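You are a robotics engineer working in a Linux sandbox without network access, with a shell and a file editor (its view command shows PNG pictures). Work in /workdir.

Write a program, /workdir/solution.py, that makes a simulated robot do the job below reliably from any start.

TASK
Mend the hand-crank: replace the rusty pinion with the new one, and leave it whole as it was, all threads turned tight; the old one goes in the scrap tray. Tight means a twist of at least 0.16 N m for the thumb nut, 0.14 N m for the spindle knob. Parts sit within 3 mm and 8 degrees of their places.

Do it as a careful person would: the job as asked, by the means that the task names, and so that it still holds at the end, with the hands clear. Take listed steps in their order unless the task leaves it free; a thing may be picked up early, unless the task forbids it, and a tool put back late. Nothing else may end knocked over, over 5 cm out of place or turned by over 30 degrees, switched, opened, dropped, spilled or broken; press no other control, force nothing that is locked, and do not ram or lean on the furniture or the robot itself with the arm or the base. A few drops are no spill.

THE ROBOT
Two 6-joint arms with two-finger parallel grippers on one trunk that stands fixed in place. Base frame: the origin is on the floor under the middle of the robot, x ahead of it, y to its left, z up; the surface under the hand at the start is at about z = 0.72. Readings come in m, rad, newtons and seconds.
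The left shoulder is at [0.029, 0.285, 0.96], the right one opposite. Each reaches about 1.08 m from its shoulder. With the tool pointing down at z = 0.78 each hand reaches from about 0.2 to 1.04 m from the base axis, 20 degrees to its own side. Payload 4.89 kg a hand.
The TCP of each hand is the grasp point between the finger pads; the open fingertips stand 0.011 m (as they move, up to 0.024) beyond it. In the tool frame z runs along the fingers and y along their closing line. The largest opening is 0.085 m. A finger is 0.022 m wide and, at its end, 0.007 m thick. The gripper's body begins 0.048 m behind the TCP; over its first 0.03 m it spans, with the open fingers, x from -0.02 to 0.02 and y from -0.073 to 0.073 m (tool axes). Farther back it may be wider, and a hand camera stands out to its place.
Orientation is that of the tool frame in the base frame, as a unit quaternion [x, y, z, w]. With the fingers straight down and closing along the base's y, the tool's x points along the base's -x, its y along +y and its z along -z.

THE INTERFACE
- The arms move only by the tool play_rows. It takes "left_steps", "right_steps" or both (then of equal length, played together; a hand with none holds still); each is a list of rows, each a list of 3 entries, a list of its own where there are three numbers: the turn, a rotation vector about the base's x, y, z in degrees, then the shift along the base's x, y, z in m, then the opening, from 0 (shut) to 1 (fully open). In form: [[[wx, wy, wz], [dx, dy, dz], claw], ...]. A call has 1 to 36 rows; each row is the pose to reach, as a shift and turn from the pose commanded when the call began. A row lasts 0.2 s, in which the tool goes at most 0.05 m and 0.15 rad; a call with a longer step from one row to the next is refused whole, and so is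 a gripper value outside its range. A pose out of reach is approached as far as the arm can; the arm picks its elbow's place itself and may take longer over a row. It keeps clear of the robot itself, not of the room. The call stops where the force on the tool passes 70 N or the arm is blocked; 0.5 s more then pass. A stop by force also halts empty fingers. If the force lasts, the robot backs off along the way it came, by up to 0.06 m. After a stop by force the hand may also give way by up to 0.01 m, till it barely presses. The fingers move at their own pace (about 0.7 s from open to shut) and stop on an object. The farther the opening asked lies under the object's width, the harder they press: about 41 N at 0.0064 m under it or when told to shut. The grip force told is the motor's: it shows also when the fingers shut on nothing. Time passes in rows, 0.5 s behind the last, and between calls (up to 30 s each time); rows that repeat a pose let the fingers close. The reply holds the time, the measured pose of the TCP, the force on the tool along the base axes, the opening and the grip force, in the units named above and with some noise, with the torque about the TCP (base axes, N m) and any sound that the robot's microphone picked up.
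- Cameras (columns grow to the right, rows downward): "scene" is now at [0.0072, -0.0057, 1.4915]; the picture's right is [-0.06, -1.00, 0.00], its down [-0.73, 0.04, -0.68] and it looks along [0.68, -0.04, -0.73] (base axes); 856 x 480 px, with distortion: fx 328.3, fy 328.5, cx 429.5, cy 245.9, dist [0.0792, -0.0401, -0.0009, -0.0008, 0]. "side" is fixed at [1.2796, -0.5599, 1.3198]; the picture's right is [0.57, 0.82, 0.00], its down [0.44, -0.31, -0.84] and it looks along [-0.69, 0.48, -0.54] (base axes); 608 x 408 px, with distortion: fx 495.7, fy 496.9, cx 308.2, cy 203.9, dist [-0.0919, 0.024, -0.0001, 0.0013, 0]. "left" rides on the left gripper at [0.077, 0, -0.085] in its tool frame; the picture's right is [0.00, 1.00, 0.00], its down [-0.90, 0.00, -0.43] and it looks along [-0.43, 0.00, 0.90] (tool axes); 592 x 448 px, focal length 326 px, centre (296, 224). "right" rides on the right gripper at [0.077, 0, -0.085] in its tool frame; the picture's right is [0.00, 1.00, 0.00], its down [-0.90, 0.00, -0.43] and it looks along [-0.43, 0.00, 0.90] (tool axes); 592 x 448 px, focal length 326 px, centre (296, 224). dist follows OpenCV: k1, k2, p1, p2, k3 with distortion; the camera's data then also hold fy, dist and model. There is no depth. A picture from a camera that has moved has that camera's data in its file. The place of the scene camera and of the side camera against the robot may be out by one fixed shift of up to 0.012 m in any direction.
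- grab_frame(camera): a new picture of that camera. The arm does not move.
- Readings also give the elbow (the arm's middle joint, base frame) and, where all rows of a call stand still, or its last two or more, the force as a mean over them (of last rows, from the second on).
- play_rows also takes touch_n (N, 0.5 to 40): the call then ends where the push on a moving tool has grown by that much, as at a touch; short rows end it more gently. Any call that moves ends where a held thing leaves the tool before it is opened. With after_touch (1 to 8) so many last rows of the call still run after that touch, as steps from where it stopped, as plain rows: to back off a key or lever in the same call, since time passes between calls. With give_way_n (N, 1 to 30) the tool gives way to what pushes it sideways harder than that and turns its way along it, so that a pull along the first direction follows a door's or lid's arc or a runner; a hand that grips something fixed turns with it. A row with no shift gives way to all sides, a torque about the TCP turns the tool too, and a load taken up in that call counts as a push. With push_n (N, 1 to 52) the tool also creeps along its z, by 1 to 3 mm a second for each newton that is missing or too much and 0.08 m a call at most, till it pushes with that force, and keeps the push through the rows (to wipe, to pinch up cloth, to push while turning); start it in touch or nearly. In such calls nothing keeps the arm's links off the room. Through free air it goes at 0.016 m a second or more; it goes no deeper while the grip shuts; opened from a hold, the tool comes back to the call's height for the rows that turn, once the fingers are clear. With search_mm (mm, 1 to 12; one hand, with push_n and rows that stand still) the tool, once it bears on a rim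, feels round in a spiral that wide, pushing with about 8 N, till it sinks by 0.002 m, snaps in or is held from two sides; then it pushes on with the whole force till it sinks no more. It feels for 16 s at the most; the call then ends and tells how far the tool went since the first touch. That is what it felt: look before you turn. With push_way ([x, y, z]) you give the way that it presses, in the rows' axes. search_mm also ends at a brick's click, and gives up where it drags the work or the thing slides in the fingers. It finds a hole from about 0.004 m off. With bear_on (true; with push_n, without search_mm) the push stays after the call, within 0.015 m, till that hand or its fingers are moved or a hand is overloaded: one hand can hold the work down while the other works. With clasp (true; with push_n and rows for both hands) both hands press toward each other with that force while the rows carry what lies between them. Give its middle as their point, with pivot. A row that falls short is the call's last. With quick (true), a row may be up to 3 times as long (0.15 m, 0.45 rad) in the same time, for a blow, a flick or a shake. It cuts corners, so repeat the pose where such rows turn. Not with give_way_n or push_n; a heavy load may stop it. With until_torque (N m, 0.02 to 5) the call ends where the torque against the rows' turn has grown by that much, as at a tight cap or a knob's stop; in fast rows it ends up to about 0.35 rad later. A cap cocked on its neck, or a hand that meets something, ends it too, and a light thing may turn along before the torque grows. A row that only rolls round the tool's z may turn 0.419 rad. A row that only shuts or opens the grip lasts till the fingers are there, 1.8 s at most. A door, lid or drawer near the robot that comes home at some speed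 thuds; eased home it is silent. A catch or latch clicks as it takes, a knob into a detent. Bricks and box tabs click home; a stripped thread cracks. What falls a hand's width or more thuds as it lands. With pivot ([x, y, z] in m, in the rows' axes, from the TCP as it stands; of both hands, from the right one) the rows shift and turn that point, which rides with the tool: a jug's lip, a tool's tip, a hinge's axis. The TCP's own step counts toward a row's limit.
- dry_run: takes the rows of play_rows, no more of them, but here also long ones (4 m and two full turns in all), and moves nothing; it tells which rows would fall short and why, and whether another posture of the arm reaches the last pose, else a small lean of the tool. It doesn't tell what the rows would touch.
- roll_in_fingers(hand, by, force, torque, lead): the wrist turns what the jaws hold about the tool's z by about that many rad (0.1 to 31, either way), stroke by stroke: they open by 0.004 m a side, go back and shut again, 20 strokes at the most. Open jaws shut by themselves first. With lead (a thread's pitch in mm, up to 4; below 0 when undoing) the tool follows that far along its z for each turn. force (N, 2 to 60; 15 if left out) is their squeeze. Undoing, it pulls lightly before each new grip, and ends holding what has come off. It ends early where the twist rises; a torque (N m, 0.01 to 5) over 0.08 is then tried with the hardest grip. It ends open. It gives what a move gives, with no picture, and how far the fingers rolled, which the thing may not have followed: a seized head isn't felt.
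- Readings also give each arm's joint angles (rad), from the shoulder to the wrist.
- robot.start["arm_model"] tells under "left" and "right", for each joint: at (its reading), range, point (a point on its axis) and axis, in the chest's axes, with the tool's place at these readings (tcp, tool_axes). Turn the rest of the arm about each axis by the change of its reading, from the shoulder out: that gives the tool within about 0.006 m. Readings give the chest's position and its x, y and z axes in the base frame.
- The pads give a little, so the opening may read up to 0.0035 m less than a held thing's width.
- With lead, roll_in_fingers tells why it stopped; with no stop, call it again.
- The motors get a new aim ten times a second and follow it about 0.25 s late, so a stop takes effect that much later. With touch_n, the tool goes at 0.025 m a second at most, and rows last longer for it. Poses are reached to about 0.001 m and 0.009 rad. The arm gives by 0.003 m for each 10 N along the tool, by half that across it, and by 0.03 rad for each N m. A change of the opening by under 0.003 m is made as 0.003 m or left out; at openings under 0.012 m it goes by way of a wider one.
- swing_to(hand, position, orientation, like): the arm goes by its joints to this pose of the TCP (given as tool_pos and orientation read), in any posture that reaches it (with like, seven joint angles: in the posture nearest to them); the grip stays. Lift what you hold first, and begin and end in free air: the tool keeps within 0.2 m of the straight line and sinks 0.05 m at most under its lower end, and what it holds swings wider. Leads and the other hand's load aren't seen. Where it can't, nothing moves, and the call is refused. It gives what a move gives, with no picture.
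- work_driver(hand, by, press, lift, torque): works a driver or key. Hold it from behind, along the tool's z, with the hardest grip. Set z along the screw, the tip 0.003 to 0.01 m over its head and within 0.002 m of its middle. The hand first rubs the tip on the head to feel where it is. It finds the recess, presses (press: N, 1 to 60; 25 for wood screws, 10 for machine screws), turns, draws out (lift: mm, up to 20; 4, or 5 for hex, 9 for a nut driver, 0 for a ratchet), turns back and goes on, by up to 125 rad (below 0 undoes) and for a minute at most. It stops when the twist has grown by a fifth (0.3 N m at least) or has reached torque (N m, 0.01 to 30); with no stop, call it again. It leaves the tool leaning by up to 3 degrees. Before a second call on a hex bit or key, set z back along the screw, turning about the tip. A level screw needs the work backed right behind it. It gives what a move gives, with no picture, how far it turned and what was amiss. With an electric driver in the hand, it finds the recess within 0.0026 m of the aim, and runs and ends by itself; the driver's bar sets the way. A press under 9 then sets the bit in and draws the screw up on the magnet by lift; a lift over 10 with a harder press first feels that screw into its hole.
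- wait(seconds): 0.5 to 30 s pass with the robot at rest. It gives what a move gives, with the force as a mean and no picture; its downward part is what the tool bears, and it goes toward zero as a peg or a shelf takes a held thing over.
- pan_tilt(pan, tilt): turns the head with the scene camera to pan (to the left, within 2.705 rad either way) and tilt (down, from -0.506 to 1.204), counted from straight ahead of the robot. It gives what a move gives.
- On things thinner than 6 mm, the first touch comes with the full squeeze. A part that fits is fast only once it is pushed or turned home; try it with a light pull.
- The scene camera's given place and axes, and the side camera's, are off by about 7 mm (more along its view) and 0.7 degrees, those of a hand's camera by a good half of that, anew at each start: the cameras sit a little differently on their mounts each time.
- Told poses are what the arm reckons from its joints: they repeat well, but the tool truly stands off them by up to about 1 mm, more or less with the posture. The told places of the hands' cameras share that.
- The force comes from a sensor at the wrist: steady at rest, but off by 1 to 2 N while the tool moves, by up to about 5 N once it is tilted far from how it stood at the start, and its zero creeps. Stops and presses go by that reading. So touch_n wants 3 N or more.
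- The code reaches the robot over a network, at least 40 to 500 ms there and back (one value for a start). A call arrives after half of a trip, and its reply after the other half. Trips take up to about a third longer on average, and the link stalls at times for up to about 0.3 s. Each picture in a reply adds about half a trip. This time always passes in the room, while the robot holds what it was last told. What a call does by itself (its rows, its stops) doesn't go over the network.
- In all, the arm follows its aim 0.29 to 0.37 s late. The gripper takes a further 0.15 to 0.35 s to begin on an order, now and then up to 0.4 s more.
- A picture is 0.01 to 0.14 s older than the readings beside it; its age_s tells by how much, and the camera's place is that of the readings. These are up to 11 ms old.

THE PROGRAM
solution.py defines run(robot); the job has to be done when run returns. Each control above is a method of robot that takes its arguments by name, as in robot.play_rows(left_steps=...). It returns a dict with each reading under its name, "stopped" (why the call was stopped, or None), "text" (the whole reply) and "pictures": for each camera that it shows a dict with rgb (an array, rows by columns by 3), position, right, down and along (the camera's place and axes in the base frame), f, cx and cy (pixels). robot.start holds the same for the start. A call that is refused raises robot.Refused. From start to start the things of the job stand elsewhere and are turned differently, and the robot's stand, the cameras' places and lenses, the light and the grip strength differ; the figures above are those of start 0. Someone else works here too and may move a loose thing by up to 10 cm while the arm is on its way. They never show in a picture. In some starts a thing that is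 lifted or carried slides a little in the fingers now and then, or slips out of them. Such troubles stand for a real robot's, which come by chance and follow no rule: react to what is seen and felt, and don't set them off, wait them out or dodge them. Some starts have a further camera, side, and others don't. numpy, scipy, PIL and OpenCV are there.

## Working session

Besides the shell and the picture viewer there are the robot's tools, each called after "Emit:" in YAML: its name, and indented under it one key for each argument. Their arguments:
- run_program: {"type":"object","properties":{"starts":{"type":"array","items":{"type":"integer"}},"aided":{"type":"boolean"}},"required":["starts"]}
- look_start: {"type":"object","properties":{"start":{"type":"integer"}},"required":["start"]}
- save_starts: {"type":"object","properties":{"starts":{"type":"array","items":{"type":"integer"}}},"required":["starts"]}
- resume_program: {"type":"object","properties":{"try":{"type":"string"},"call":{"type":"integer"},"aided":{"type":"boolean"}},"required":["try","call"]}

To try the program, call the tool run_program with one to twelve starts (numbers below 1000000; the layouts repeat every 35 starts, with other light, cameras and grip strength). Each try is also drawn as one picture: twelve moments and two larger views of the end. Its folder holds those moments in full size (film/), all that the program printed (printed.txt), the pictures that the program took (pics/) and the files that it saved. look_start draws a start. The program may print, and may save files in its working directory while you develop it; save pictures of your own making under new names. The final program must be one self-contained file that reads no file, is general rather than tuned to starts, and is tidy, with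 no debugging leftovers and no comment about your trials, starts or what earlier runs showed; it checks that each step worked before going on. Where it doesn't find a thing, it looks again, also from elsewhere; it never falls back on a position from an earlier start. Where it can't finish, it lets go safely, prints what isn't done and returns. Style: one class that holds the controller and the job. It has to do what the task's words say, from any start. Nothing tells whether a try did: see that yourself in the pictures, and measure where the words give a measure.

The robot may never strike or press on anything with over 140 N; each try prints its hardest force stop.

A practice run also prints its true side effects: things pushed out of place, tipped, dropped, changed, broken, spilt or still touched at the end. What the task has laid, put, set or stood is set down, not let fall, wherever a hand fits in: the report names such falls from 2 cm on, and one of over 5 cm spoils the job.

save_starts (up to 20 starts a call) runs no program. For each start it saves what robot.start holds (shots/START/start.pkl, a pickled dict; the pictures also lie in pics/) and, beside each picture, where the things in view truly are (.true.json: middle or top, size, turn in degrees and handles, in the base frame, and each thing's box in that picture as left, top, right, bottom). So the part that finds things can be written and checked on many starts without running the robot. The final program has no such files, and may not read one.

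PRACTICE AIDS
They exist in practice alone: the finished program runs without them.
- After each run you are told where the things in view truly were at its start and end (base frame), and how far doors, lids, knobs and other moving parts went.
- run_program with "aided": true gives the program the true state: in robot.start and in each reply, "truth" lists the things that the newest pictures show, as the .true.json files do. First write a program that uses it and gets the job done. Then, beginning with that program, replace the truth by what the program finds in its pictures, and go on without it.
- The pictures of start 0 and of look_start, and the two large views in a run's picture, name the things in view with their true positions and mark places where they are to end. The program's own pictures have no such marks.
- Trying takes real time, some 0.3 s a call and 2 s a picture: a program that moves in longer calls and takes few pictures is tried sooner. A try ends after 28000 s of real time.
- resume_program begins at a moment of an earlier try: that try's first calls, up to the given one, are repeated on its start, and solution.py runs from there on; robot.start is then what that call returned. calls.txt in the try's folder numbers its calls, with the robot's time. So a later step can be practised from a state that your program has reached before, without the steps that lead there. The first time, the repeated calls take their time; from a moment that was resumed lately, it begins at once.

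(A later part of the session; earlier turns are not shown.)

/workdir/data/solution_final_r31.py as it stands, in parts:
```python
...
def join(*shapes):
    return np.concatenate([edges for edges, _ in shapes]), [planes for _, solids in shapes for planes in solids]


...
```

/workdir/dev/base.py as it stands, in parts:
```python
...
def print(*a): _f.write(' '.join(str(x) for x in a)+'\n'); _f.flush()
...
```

```bash
cd /workdir && sed -n 1260,1620p solution.py
```

```text
        for goal in goals:
            if self.glide(goal, 0.004, touch_n=10) and self.glide(goal, 0.002, touch_n=10):
                self.glide(start, 0.004, touch_n=10)
                self.failed.append(start)
                self.lose(self.held, 'does not come away')

    def pick_up(self, name):
        """Take a loose part by its proper grip and lift it; bring it to free felt first if need be."""
        piece = PARTS[name]
        try:
            grip = self.grip_on(name) if self.stands_on_felt(name) else None
        except RuntimeError:
            grip = None
        if grip is None:
            self.retrieve(name)
            grip = self.grip_on(name)
        self.travel(self.at[name] @ grip @ shift(z=HOVER))
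        self.follow_loose(name)
        pose = self.at[name]
        self.reach_for(name, pose @ grip, open_round(piece.width))
        self.hold(name, pose, piece.width)
        self.measure_hold(self.picture())
        self.rise(0.02)

    def retrieve(self, name):
        """Bring a part that has fallen, or lies too far off, to the free spot; a leaning hand turns it upright."""
        piece, pose = PARTS[name], self.at[name]
        grasp, width, gap = self.best_pinch(name)
        slide = self.way_to_room(name, grasp, gap) if piece.heavy and width < piece.width else None
        self.travel(grasp @ shift(z=HOVER))
        try:
            self.reach_for(name, grasp, gap)
        except RuntimeError:
            self.lose(name, 'cannot be got at')
        if not gap:
            self.glide(self.hand, rest=8, push_n=5)
            self.glide(self.hand @ shift(RAKE), 0.001, push_n=5)
            self.failed.append(grasp)
            self.lose(name, 'had to be raked out first')
        if slide is not None:
            self.set_gap(0)
            self.glide(shift(*slide) @ self.hand, 0.003, touch_n=10)
            self.failed.append(grasp)
            self.lose(name, 'had to be slid clear first')
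        self.hold(name, pose, width)
        out = self.hand @ shift(z=0.02)
        self.draw_out(out, self.within_reach(shift(z=0.04) @ out))
        self.lay_aside()
        if not self.stands_on_felt(name):
            self.lose(name, 'may not be standing yet')

    def measure_hold(self, view):
        """See how the part sits between the fingers."""
        piece, frame = PARTS[self.held], self.hand @ shift(*self.in_hand[:3, 3])
        in_frame = inv(frame) @ self.pose_of(self.held)
        turns = (-10, 0, 10) if piece.shape is PINION else (0,)
        pose, quality = locate([view], moved(in_frame, piece.shape), [frame @ turn(z=yaw) for yaw in turns],
                               lattice(0.004, 0.001) @ frame[:3, :3].T, 0.001, (2, 2, 0, 0, 0, 8 * piece.keyed))
        if quality > SURE:
            self.in_hand = inv(self.hand) @ pose @ in_frame

    def resting(self, hand, height):
        """A hand pose raised or lowered until the load, or a fingertip, is at a height."""
        return shift(z=height - apply(hand, self.load())[:, 2].min()) @ hand

    def set_down(self, hand):
        """Carry the held part to a hand pose, lower it until it stands and let go."""
        self.travel(shift(z=0.018) @ hand)
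        if self.feel(hand, beyond=0.008) > 0.014:
            self.failed.append(hand)
        self.release()

    def lay_aside(self):
        """Set the held part down on the free spot, upright or as nearly so as the hand can bring it."""
        name, piece, spot = self.held, PARTS[self.held], self.refuge
        spin = yaw_of(piece.grip @ self.in_hand) * (piece.sides == 8)
        options = [(-3, spot @ turn(z=spin) @ inv(self.in_hand))]
        for yaw, towards, tip in product(range(0, 360, 15), range(-60, 91, 30), range(-50, 51, 5)):
            pose = turn(z=yaw) @ lean(towards, tip) @ self.in_hand
            hand = shift(*(apply(spot, piece.middle) - apply(pose, piece.middle))) @ pose @ inv(self.in_hand)
            askew = abs(wrap(yaw_of(pose) - yaw_of(spot), 180)) * (piece.sides == 1)
            fall = apply(pose, piece.middle)[2] - apply(pose, piece.points)[:, 2].min() - piece.middle[2]
            options.append((tilt_of(pose) / 12 + abs(towards) / 120 + askew / 20 + max(fall / MM - 8, 0), hand))
        options = [(cost, self.resting(hand, self.felt)) for cost, hand in options
                   if tilt_of(hand) < 51 and abs(hand[2, 1]) < 0.68]
        self.set_down(self.choose(options, open_round(self.held_width)))
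        if tilt_of(self.at[name]) < 5:
            self.at[name] = shift(*self.at[name][:2, 3], self.felt) @ turn(z=yaw_of(self.at[name]))

    def insert(self, name):
        """Put the held part over its pin and lower it home, or onto the start of its thread."""
        piece, gear = PARTS[name], yaw_of(self.mounted['gear'])
        seat = piece.seat @ turn(z={'new pinion': -3 * gear, 'crank arm': gear}.get(name, 0))
        turns = range(0, 360, 30) if piece.sides == 8 else (0,)
        options = [(0, self.at['plate'] @ seat @ turn(z=yaw) @ inv(self.in_hand)) for yaw in turns]
        hand = self.choose(options, open_round(piece.width))
        seat = inv(self.at['plate']) @ hand @ self.in_hand
        self.travel(shift(z=piece.entry + 0.03) @ hand)
        view, in_hand, plate = self.picture(), self.in_hand, self.at['plate']
        self.measure_hold(view)
        if self.droop() or norm((self.in_hand - in_hand)[:3, 3]) > 0.0015:
            raise RuntimeError(f'the {name} has slid in the fingers')
        self.follow_crank(view)
        if name == 'cover':
            # It hides too much of the crank for this picture to better the earlier one.
            if norm((self.at['plate'] - plate)[:3, 3]) > 0.003:
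                raise RuntimeError('the crank is not where it was')
            self.at['plate'] = plate
        self.work_home(self.at['plate'] @ seat)

    def work_home(self, seat):
        """Lower the held part along its pin; where it bears on something too soon, try a little to each side."""
        name, piece = self.held, PARTS[self.held]
        over = shift(z=piece.snug + 0.004) @ seat @ inv(self.in_hand)
        if self.feel(over, 0.003) > 0.003:
            raise RuntimeError(f'something is in the way of the {name}')
        if piece.pitch:
            self.settle(over)
            self.feel(shift(z=-0.004) @ over, 0.0006, 0.003)
            return self.note(name, self.pose_of(name))
        for x, y, yaw in FEELING_ROUND:
            home = seat @ shift(x * MM, y * MM) @ turn(z=yaw * piece.slack) @ inv(self.in_hand)
            self.settle(shift(z=self.hand[2, 3] - home[2, 3]) @ home)
            if self.feel(home, beyond=0.002) < piece.guided:
                return
            self.rise(0.003)
            if self.droop():
                break
        raise RuntimeError(f'the {name} does not go home')

    def is_home(self, name):
        """Whether a part is down on its seat: a threaded one is felt for with shut fingers, any other looked at."""
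        piece, view = PARTS[name], self.picture()
        self.mounted[name] = shift(*piece.seat[:3, 3]) @ turn(z=yaw_of(self.mounted[name]))
        self.follow_crank(view)
        if piece.pitch:
            top = apply(self.pose_of(name), (2 * piece.middle[2] + tip_length(0)) * UP)
            self.set_gap(0)
            proud = self.feel(shift(*top) @ turn(z=yaw_of(self.hand)), beyond=0.004)
            self.rise()
            self.set_gap(WIDE_OPEN)
            return abs(proud) < 0.003
        if name == 'crank arm':
            self.mounted[name] = self.mounted[name] @ ARM_SAG
        quality = self.follow_mounted([view], name, (0.5, 0.5, 3, 3, 2, 3), heights=np.arange(0, 0.012, 0.001))
        return quality > SURE and self.mounted[name][2, 3] < piece.seat[2, 3] + 0.0033

    # ---- The job ----

    def prepare(self):
        """Find the crank, the tray and the new pinion."""
        for self.side in OUTWARD:
            self.park()
        self.find_board()
        self.at = {'plate': self.board.copy()}
        self.mounted = {name: PARTS[name].seat for name in (*OVER_THE_PINION, 'rusty pinion')}
        self.mounted['gear'] = shift(SPINDLE * MM, 0, 0.016)
        self.true_up_board(self.find_large('plate'))
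        self.use_arm(self.better_arm())
        view = self.find_large('plate')
        self.true_up_board(view)
        self.find_large('tray')
        self.lost['new pinion'] = self.at['plate'][:3, 3]
        self.find('new pinion', view)
        self.bring_in_reach()

    def leeway(self, plate, side=None, names=PARTS):
        """The least reach or room that an arm has to spare at the crank's parts."""
        arms = [self.posture(plate @ PARTS[name].seat @ PARTS[name].grip, side) for name in names]
        room = KDTree(self.surroundings).query([arm.links for arm in arms])[0].min() - LINK_RADIUS
        return min(room + 0.01, *(arm.spare for arm in arms))

    def reaches_seat(self, name, side):
        return self.leeway(self.at['plate'], side, [name]) > 0.012

    def better_arm(self):
        return max(OUTWARD, key=lambda side: (min(self.leeway(self.at['plate'], side), 0.025), side == self.side))

    def use_arm(self, side):
        """Go on with one arm, its camera trued up and the other arm out of the way."""
        if side != self.side:
            self.park()
            self.side = side
        if side not in self.mount:
            self.find_large('plate')
            self.calibrate()

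    def bring_in_reach(self):
        self.use_arm(self.better_arm())
        if self.leeway(self.at['plate']) < 0.015:
            self.draw_near()

    def draw_near(self):
        """Slide the crank by its knob or spindle until the arm reaches all of its parts with ease."""
        plate = self.at['plate']
        outline = apply(plate, PLATE[0][::4, 0])
        others = KDTree(self.points_of_things('plate', *self.mounted)[:, :2])
        overhang = max(self.off_board(outline).max(), 0)
        ways = (way for way in sorted(lattice(0.14, 0.004), key=norm)
                if self.off_board(outline + way).max() <= overhang
                and others.query((outline + way)[:, :2])[0].min() > 0.008
                and self.leeway(shift(*way) @ plate) > 0.022)
        way = next(ways, None)
        if way is None:
            raise RuntimeError('there is no room to bring the crank within reach')
        knob = PARTS['knob']
        grip = inv(plate) @ self.choose([(0, plate @ knob.seat @ turn(z=yaw) @ knob.grip) for yaw in range(0, 360, 45)],
                                        open_round(knob.width), 'knob')
        self.travel(shift(z=HOVER) @ plate @ grip)
        self.follow_crank(self.picture())
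        self.reach_for('knob', self.at['plate'] @ grip, open_round(knob.width))
        self.set_gap(0)
        for move in (0.002 * UP, way, -0.002 * UP):
            self.glide(shift(*move) @ self.hand, 0.002, rest=1)
        self.release()

    def survey(self, name):
        """Look the board over before a step: have the crank in reach, the part found and a free spot for it."""
        self.use_arm(self.other_side if self.trouble == CRAMPED else self.side)
        if name in self.lost:
            view = self.overview(self.lookout['plate'])
            plate, quality = self.spot('plate', view)
            if quality > SURE:
                self.at['plate'] = plate
            self.find(name, view)
        view = self.find_large('plate')
        at_crank = name in self.mounted or (name != 'rusty pinion' and self.stands_on_felt(name))
        if at_crank and not self.reaches_seat(name, self.side):
            self.bring_in_reach()
            view = self.find_large('plate')
        self.before, self.trouble = view, None
        self.refuge = self.free_spot(name, view)

    def stands_on_felt(self, name):
        pose = self.pose_of(name)
        return tilt_of(pose) < 5 and abs(pose[2, 3] - self.felt) < 0.003

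    def take_off(self, name):
        """Take a part off the crank, or from wherever else it lies amiss, and lay it on the felt."""
        self.survey(name)
        if self.stands_on_felt(name):
            return
        if name in self.mounted:
            self.take_from_crank(name)
            self.lay_aside()
        else:
            self.retrieve(name)
        self.follow_loose(name)

    def over_tray(self, name, in_hand):
        """The hand pose that stands a part in the tray, leaning as little as the reach allows."""
        piece, tray = PARTS[name], self.at['tray']
        load = np.vstack([fingertips(piece.width), apply(in_hand, piece.points)])
        heading, options = self.posture(tray).heading, []
        for tip in range(0, 56, 5):
            for aside, roll in product(range(-60, 61, 15) if tip else (0,), (0, 90, -90)):
                hand = turn(z=heading + aside) @ turn(y=-tip) @ turn(z=roll)
                hand = shift(*-apply(hand @ in_hand, piece.middle)[:2], -apply(hand, load)[:, 2].min()) @ hand
                cost = tip / 25 + abs(aside) / 200 + (tip > 20 and not roll)
                options += [(cost + np.hypot(x, y) * 20, shift(*apply(tray, (x, y, 0.004))) @ hand)
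                            for x in np.linspace(-0.03, 0.03, 5) for y in (-0.017, 0, 0.017)]
        return self.choose(options, open_round(piece.width), name)

    def scrap(self, name):
        """Stand a part in the scrap tray, unless it is seen to be there."""
        if self.in_tray(self.find_large('tray')) and name not in self.mounted:
            return self.forget(name)
        self.survey(name)
        if (np.abs(apply(inv(self.at['tray']) @ self.pose_of(name), PARTS[name].middle)) < TRAY_ROOM).all():
            return self.forget(name)
        try:
            self.over_tray(name, inv(PARTS[name].grip))
        except RuntimeError:
            # The other arm has to do it, by way of the felt if the crank is too far for that one.
            if not self.reaches_seat(name, self.other_side):
                self.take_off(name)
            raise
        if name in self.mounted:
            self.take_from_crank(name)
        else:
            self.pick_up(name)
        for _ in range(3):
            self.travel(shift(z=HOVER) @ self.over_tray(name, self.in_hand))
            tray = self.at['tray']
            poses = [tray @ turn(z=yaw) for yaw in range(-90, 90, 6)]
            pose, quality = locate([self.past_load(self.picture())], TRAY, poses, lattice(0.11, 0.004), 0.004, FLAT)
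            if quality < SURE:
                raise RuntimeError('the tray is not where it was')
            self.at['tray'] = pose
            if norm((pose - tray)[:3, 3]) < 0.01:
                break
        self.set_down(self.over_tray(name, self.in_hand))
        if not self.in_tray(self.find_large('tray')):
            self.lose(name, 'is not in the tray')
        self.forget(name)

    def put_on(self, name):
        """Put a part on its seat, tighten it if it is threaded, and see that it is home."""
        piece = PARTS[name]
        self.survey(name)
        if name not in self.mounted:
            if not self.stands_on_felt(name):
                self.take_off(name)
                self.survey(name)
            if 'cover' not in self.mounted:
                view, = self.look_round(self.pose_of('gear')[:3, 3], [(0, 0, 0.2)], 15)
                self.follow_crank(view)
                self.follow_mounted([view], 'gear', (0.3, 0.3, 0, 0, 0, 3), (-3, 0, 3))
            self.pick_up(name)
            self.insert(name)
        elif piece.pitch:
            self.reach_on_crank(name)
        else:
            self.travel(self.pose_of(name) @ self.grip_on(name) @ shift(z=HOVER))
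        if piece.pitch:
            self.tighten(name)
        self.release()
        if not self.is_home(name):
            self.take_off(name)
            raise RuntimeError(f'the {name} was not down on its seat')

    def let_go(self):
        """Lay down what is held, and get the hand clear."""
        for _ in range(3):
            try:
                if self.held:
                    self.rise(0.01)
                    self.lay_aside()
                elif self.hand[2, 3] < self.felt + 0.13:
                    self.release()
                return
            except (RuntimeError, self.robot.Refused):
                continue

    def attempt(self, step, *arguments):
        """Do a step, beginning it again after a mishap; tell whether it could be done."""
        self.trouble = None
        for _ in range(TRIES):
            try:
                step(*arguments)
                return True
            except (RuntimeError, self.robot.Refused) as mishap:
                self.trouble = str(mishap)
                self.let_go()
        return False

    def mend(self):
        steps = {'find the crank, the tray and the new pinion': (self.prepare,),
                 **{f'take off the {name}': (self.take_off, name) for name in OVER_THE_PINION},
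                 'scrap the rusty pinion': (self.scrap, 'rusty pinion'),
                 **{f'put on the {name}': (self.put_on, name) for name in ('new pinion', *OVER_THE_PINION[::-1])}}
        for number, step in enumerate(steps.values()):
            if not self.attempt(*step):
                print(f'Stopped because {self.trouble}. Not done: {", ".join(list(steps)[number:])}.')
                break
        self.attempt(self.park)


def run(robot):
    CrankMender(robot).mend()
```

```bash
cd /workdir && python3 - <<'E'
for s in range(124,136):
    L=[l.split() for l in open(f'runs/031_start{s}/calls.txt') if l[0].isdigit()]
    out=[];last=-9
    for i,l in enumerate(L):
        if l[3]=='roll_in_fingers':
            if i-last>3: out.append('|%d:'%(i+1))
            out.append('%d'%round(float(l[1])-float(L[i-1][1]))); last=i
    print(s,' '.join(out))
E
python3 - <<'E'
import glob,os
from PIL import Image
d='/workdir/runs/031_start130/pics/'
fs=sorted(glob.glob(d+'*.png'))
print(len(fs),[os.path.basename(f) for f in fs[:14]])
pick=[f for f in fs if 'right' in f]
sel=[pick[2],pick[-7],pick[-6],pick[-1]]
print(sel)
W=Image.new('RGB',(592*2,448*2))
for i,f in enumerate(sel): W.paste(Image.open(f).convert('RGB'),((i%2)*592,(i//2)*448))
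W.save('/workdir/m0.png')
E
```

```text
124 |70: 68 76 46 |121: 69 74 32 |149: 67 75 32 |318: 64 62 36 |356: 64 61 24 |421: 67 64 35
125 |70: 70 65 61 |123: 69 63 60 |151: 68 63 61 |346: 64 63 36 |386: 66 64 37 |454: 68 64 46
126 |69: 69 64 61 |119: 68 63 60 |147: 68 63 60 |314: 65 62 37 |352: 66 63 36 |451: 66 65 35
127 |70: 69 63 60 |123: 63 75 45 |152: 63 77 45 |321: 64 61 33 |398: 64 61 28 |465: 65 65 34
128 |90: 69 63 60 |144: 67 75 45 |174: 66 76 46 |438: 64 61 36 |476: 64 62 36 |543: 65 63 37
129 |70: 73 66 63 |123: 70 64 61 |151: 70 64 61 |334: 68 66 36 |374: 68 63 37 |442: 71 67 38
130 |125: 68 75 46 |175: 66 74 44 |203: 66 73 44 |415: 63 62 34 |453: 62 62 45 |520: 64 62 35
131 |74: 69 64 60 |126: 62 75 45 |154: 77 74 32 |324: 64 62 26 |363: 64 62 34 |430: 65 64 35
132 |87: 69 63 60 |139: 67 63 60 |167: 69 63 59 |339: 64 63 37 |379: 65 62 36 |446: 67 65 36
133 |110: 69 64 62 |161: 67 76 45 |189: 68 64 60 |359: 64 63 36 |399: 65 63 35 |465: 67 65 36
134 |69: 67 75 46 |119: 66 74 44 |150: 65 74 45 |315: 64 61 36 |354: 63 61 36 |420: 65 64 35
135 |70: 72 64 63 |123: 69 63 61 |151: 69 64 61 |321: 65 64 37 |361: 65 63 37 |428: 67 66 38
91 ['000_left.png', '000_right.png', '000_scene.png', '000_side.png', '008_scene.png', '012_right.png', '016_right.png', '020_right.png', '024_right.png', '027_right.png', '031_right.png', '035_right.png', '038_right.png', '042_right.png']
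['/workdir/runs/031_start130/pics/016_right.png', '/workdir/runs/031_start130/pics/535_right.png', '/workdir/runs/031_start130/pics/546_right.png', '/workdir/runs/031_start130/pics/581_right.png']
```

View /workdir/m0.png

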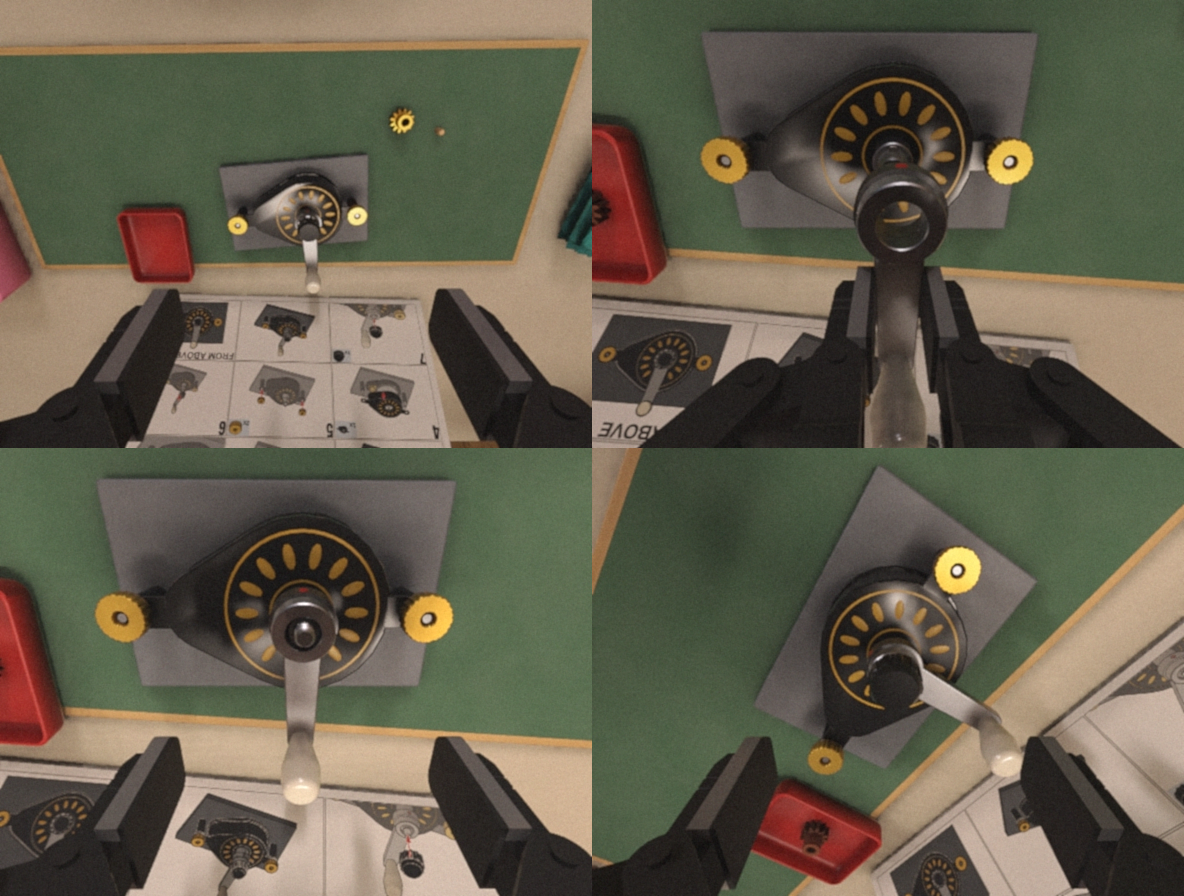

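```bash
cd /workdir && cat > dev/sheet31.py <<'E'
import glob,os,sys
from PIL import Image,ImageDraw
s,a,b,out=sys.argv[1],int(sys.argv[2]),int(sys.argv[3]),sys.argv[4]
fs=[f for f in sorted(glob.glob(f'/workdir/runs/031_start{s}/pics/*.png')) if a<=int(os.path.basename(f)[:3])<=b]
n=len(fs); c=4 if n<=16 else 5 if n<=25 else 6
w=1600//c; h=int(w*448/592)
W=Image.new('RGB',(w*c,h*((n+c-1)//c)))
for i,f in enumerate(fs):
    im=Image.open(f).convert('RGB').resize((w,h),Image.LANCZOS); ImageDraw.Draw(im).text((3,3),os.path.basename(f),fill=(255,255,0))
    W.paste(im,((i%c)*w,(i//c)*h))
W.save(out); print(n)
E
python3 dev/sheet31.py 126 395 505 m0.png; python3 dev/sheet31.py 127 360 445 m1.png;  python3 dev/sheet31.py 128 205 480 m2.png
```

```text
20
12
48
```

View /workdir/m0.png

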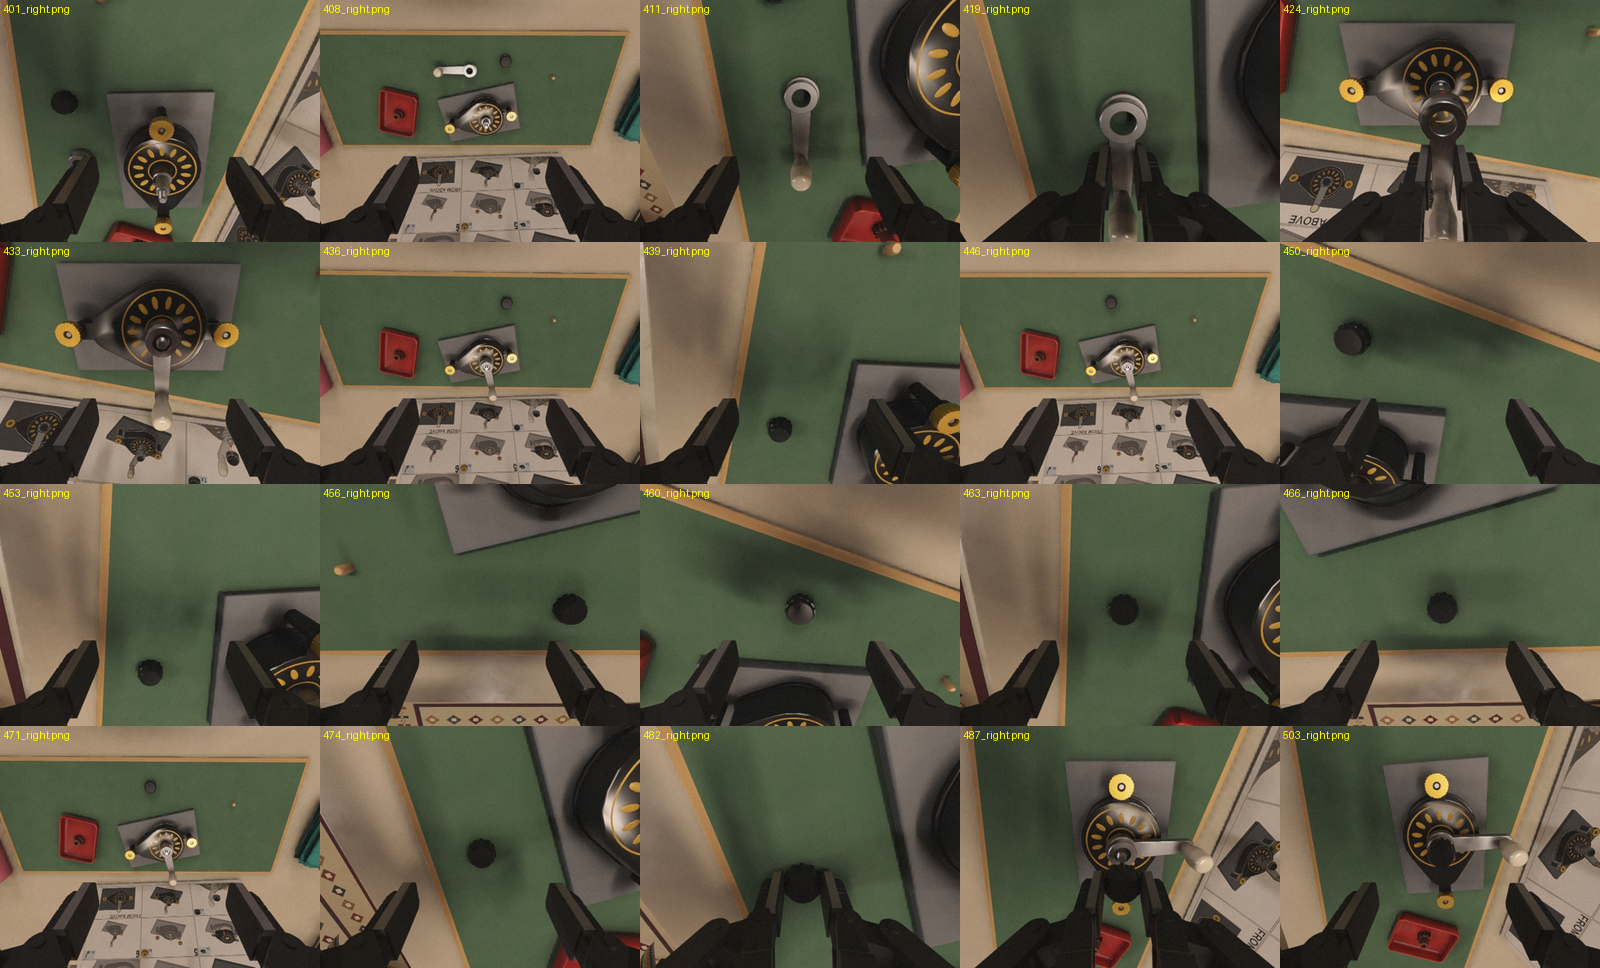

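View /workdir/m1.png

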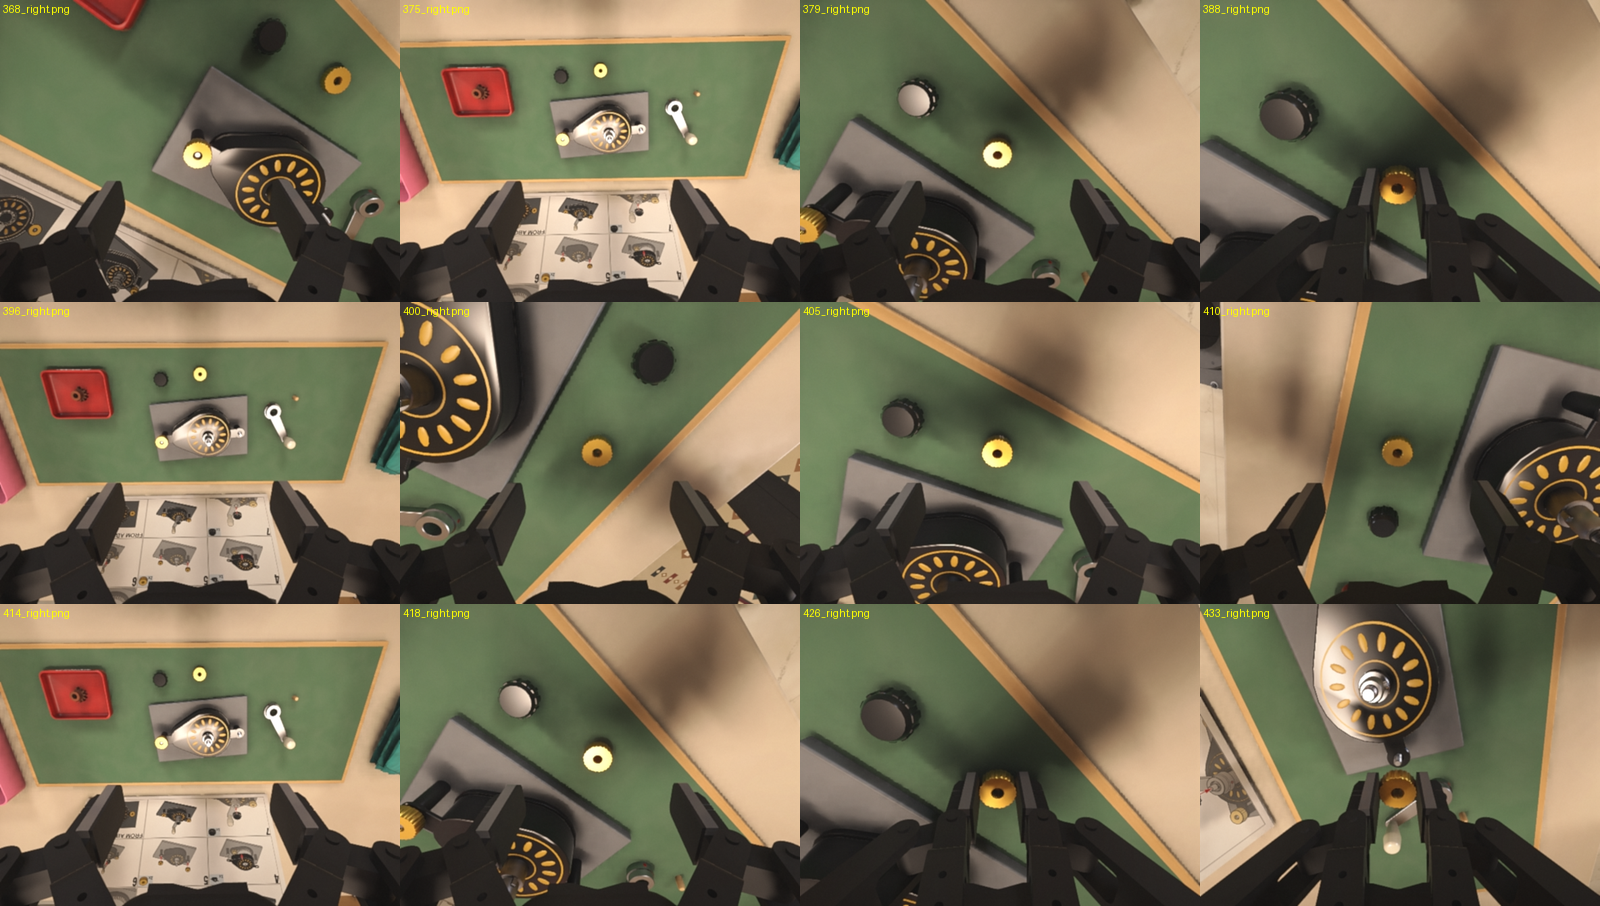

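View /workdir/m2.png

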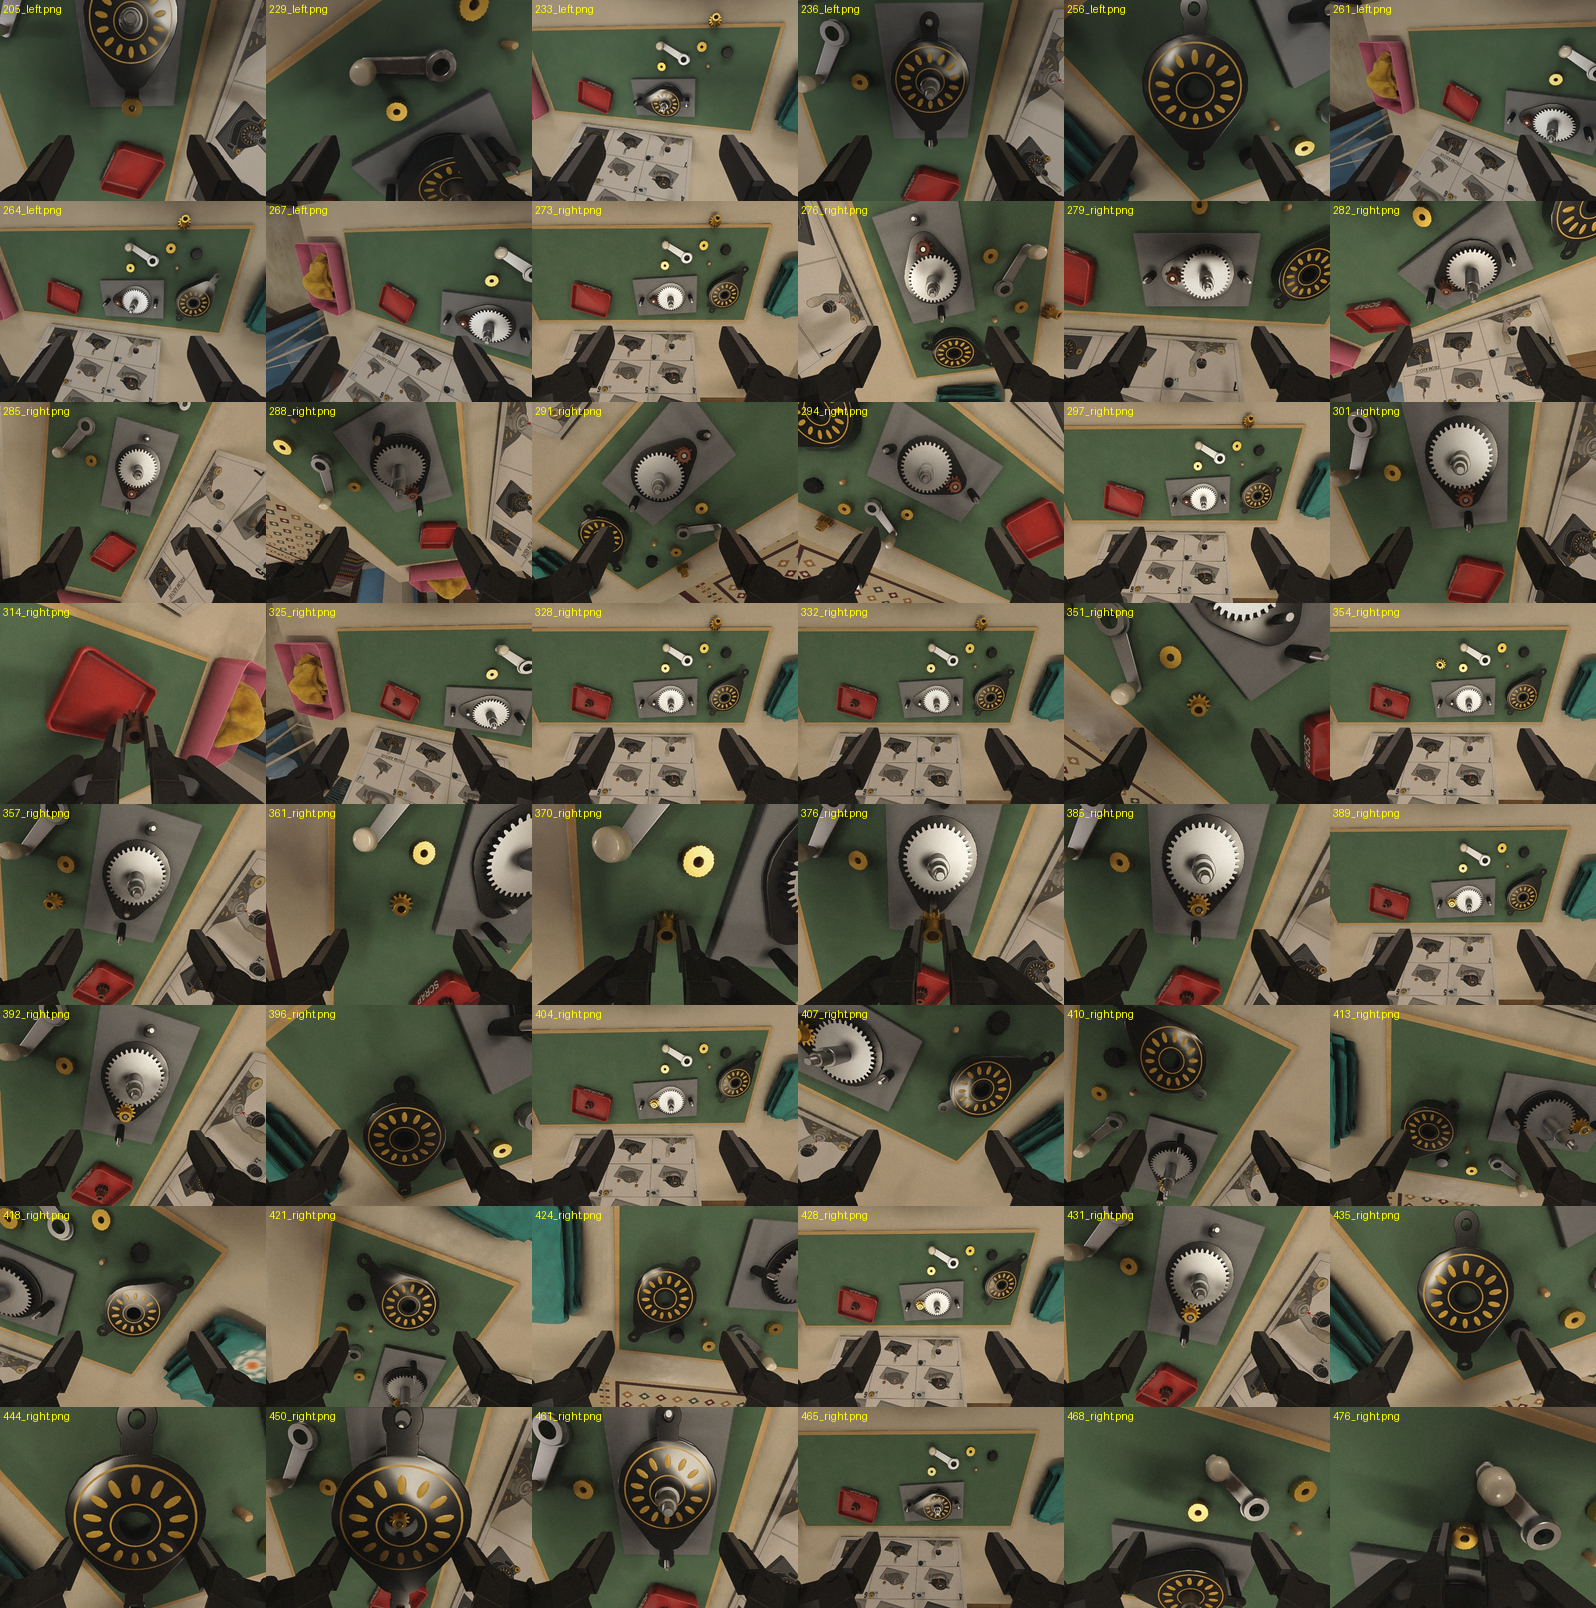

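```bash
cd /workdir && python3 dev/sheet31.py 125 185 385 m0.png; python3 dev/sheet31.py 130 235 455 m1.png;  python3 dev/sheet31.py 130 8 135 m2.png; python3 dev/sheet31.py 133 8 120 m3.png
```

```text
32
30
29
27
```

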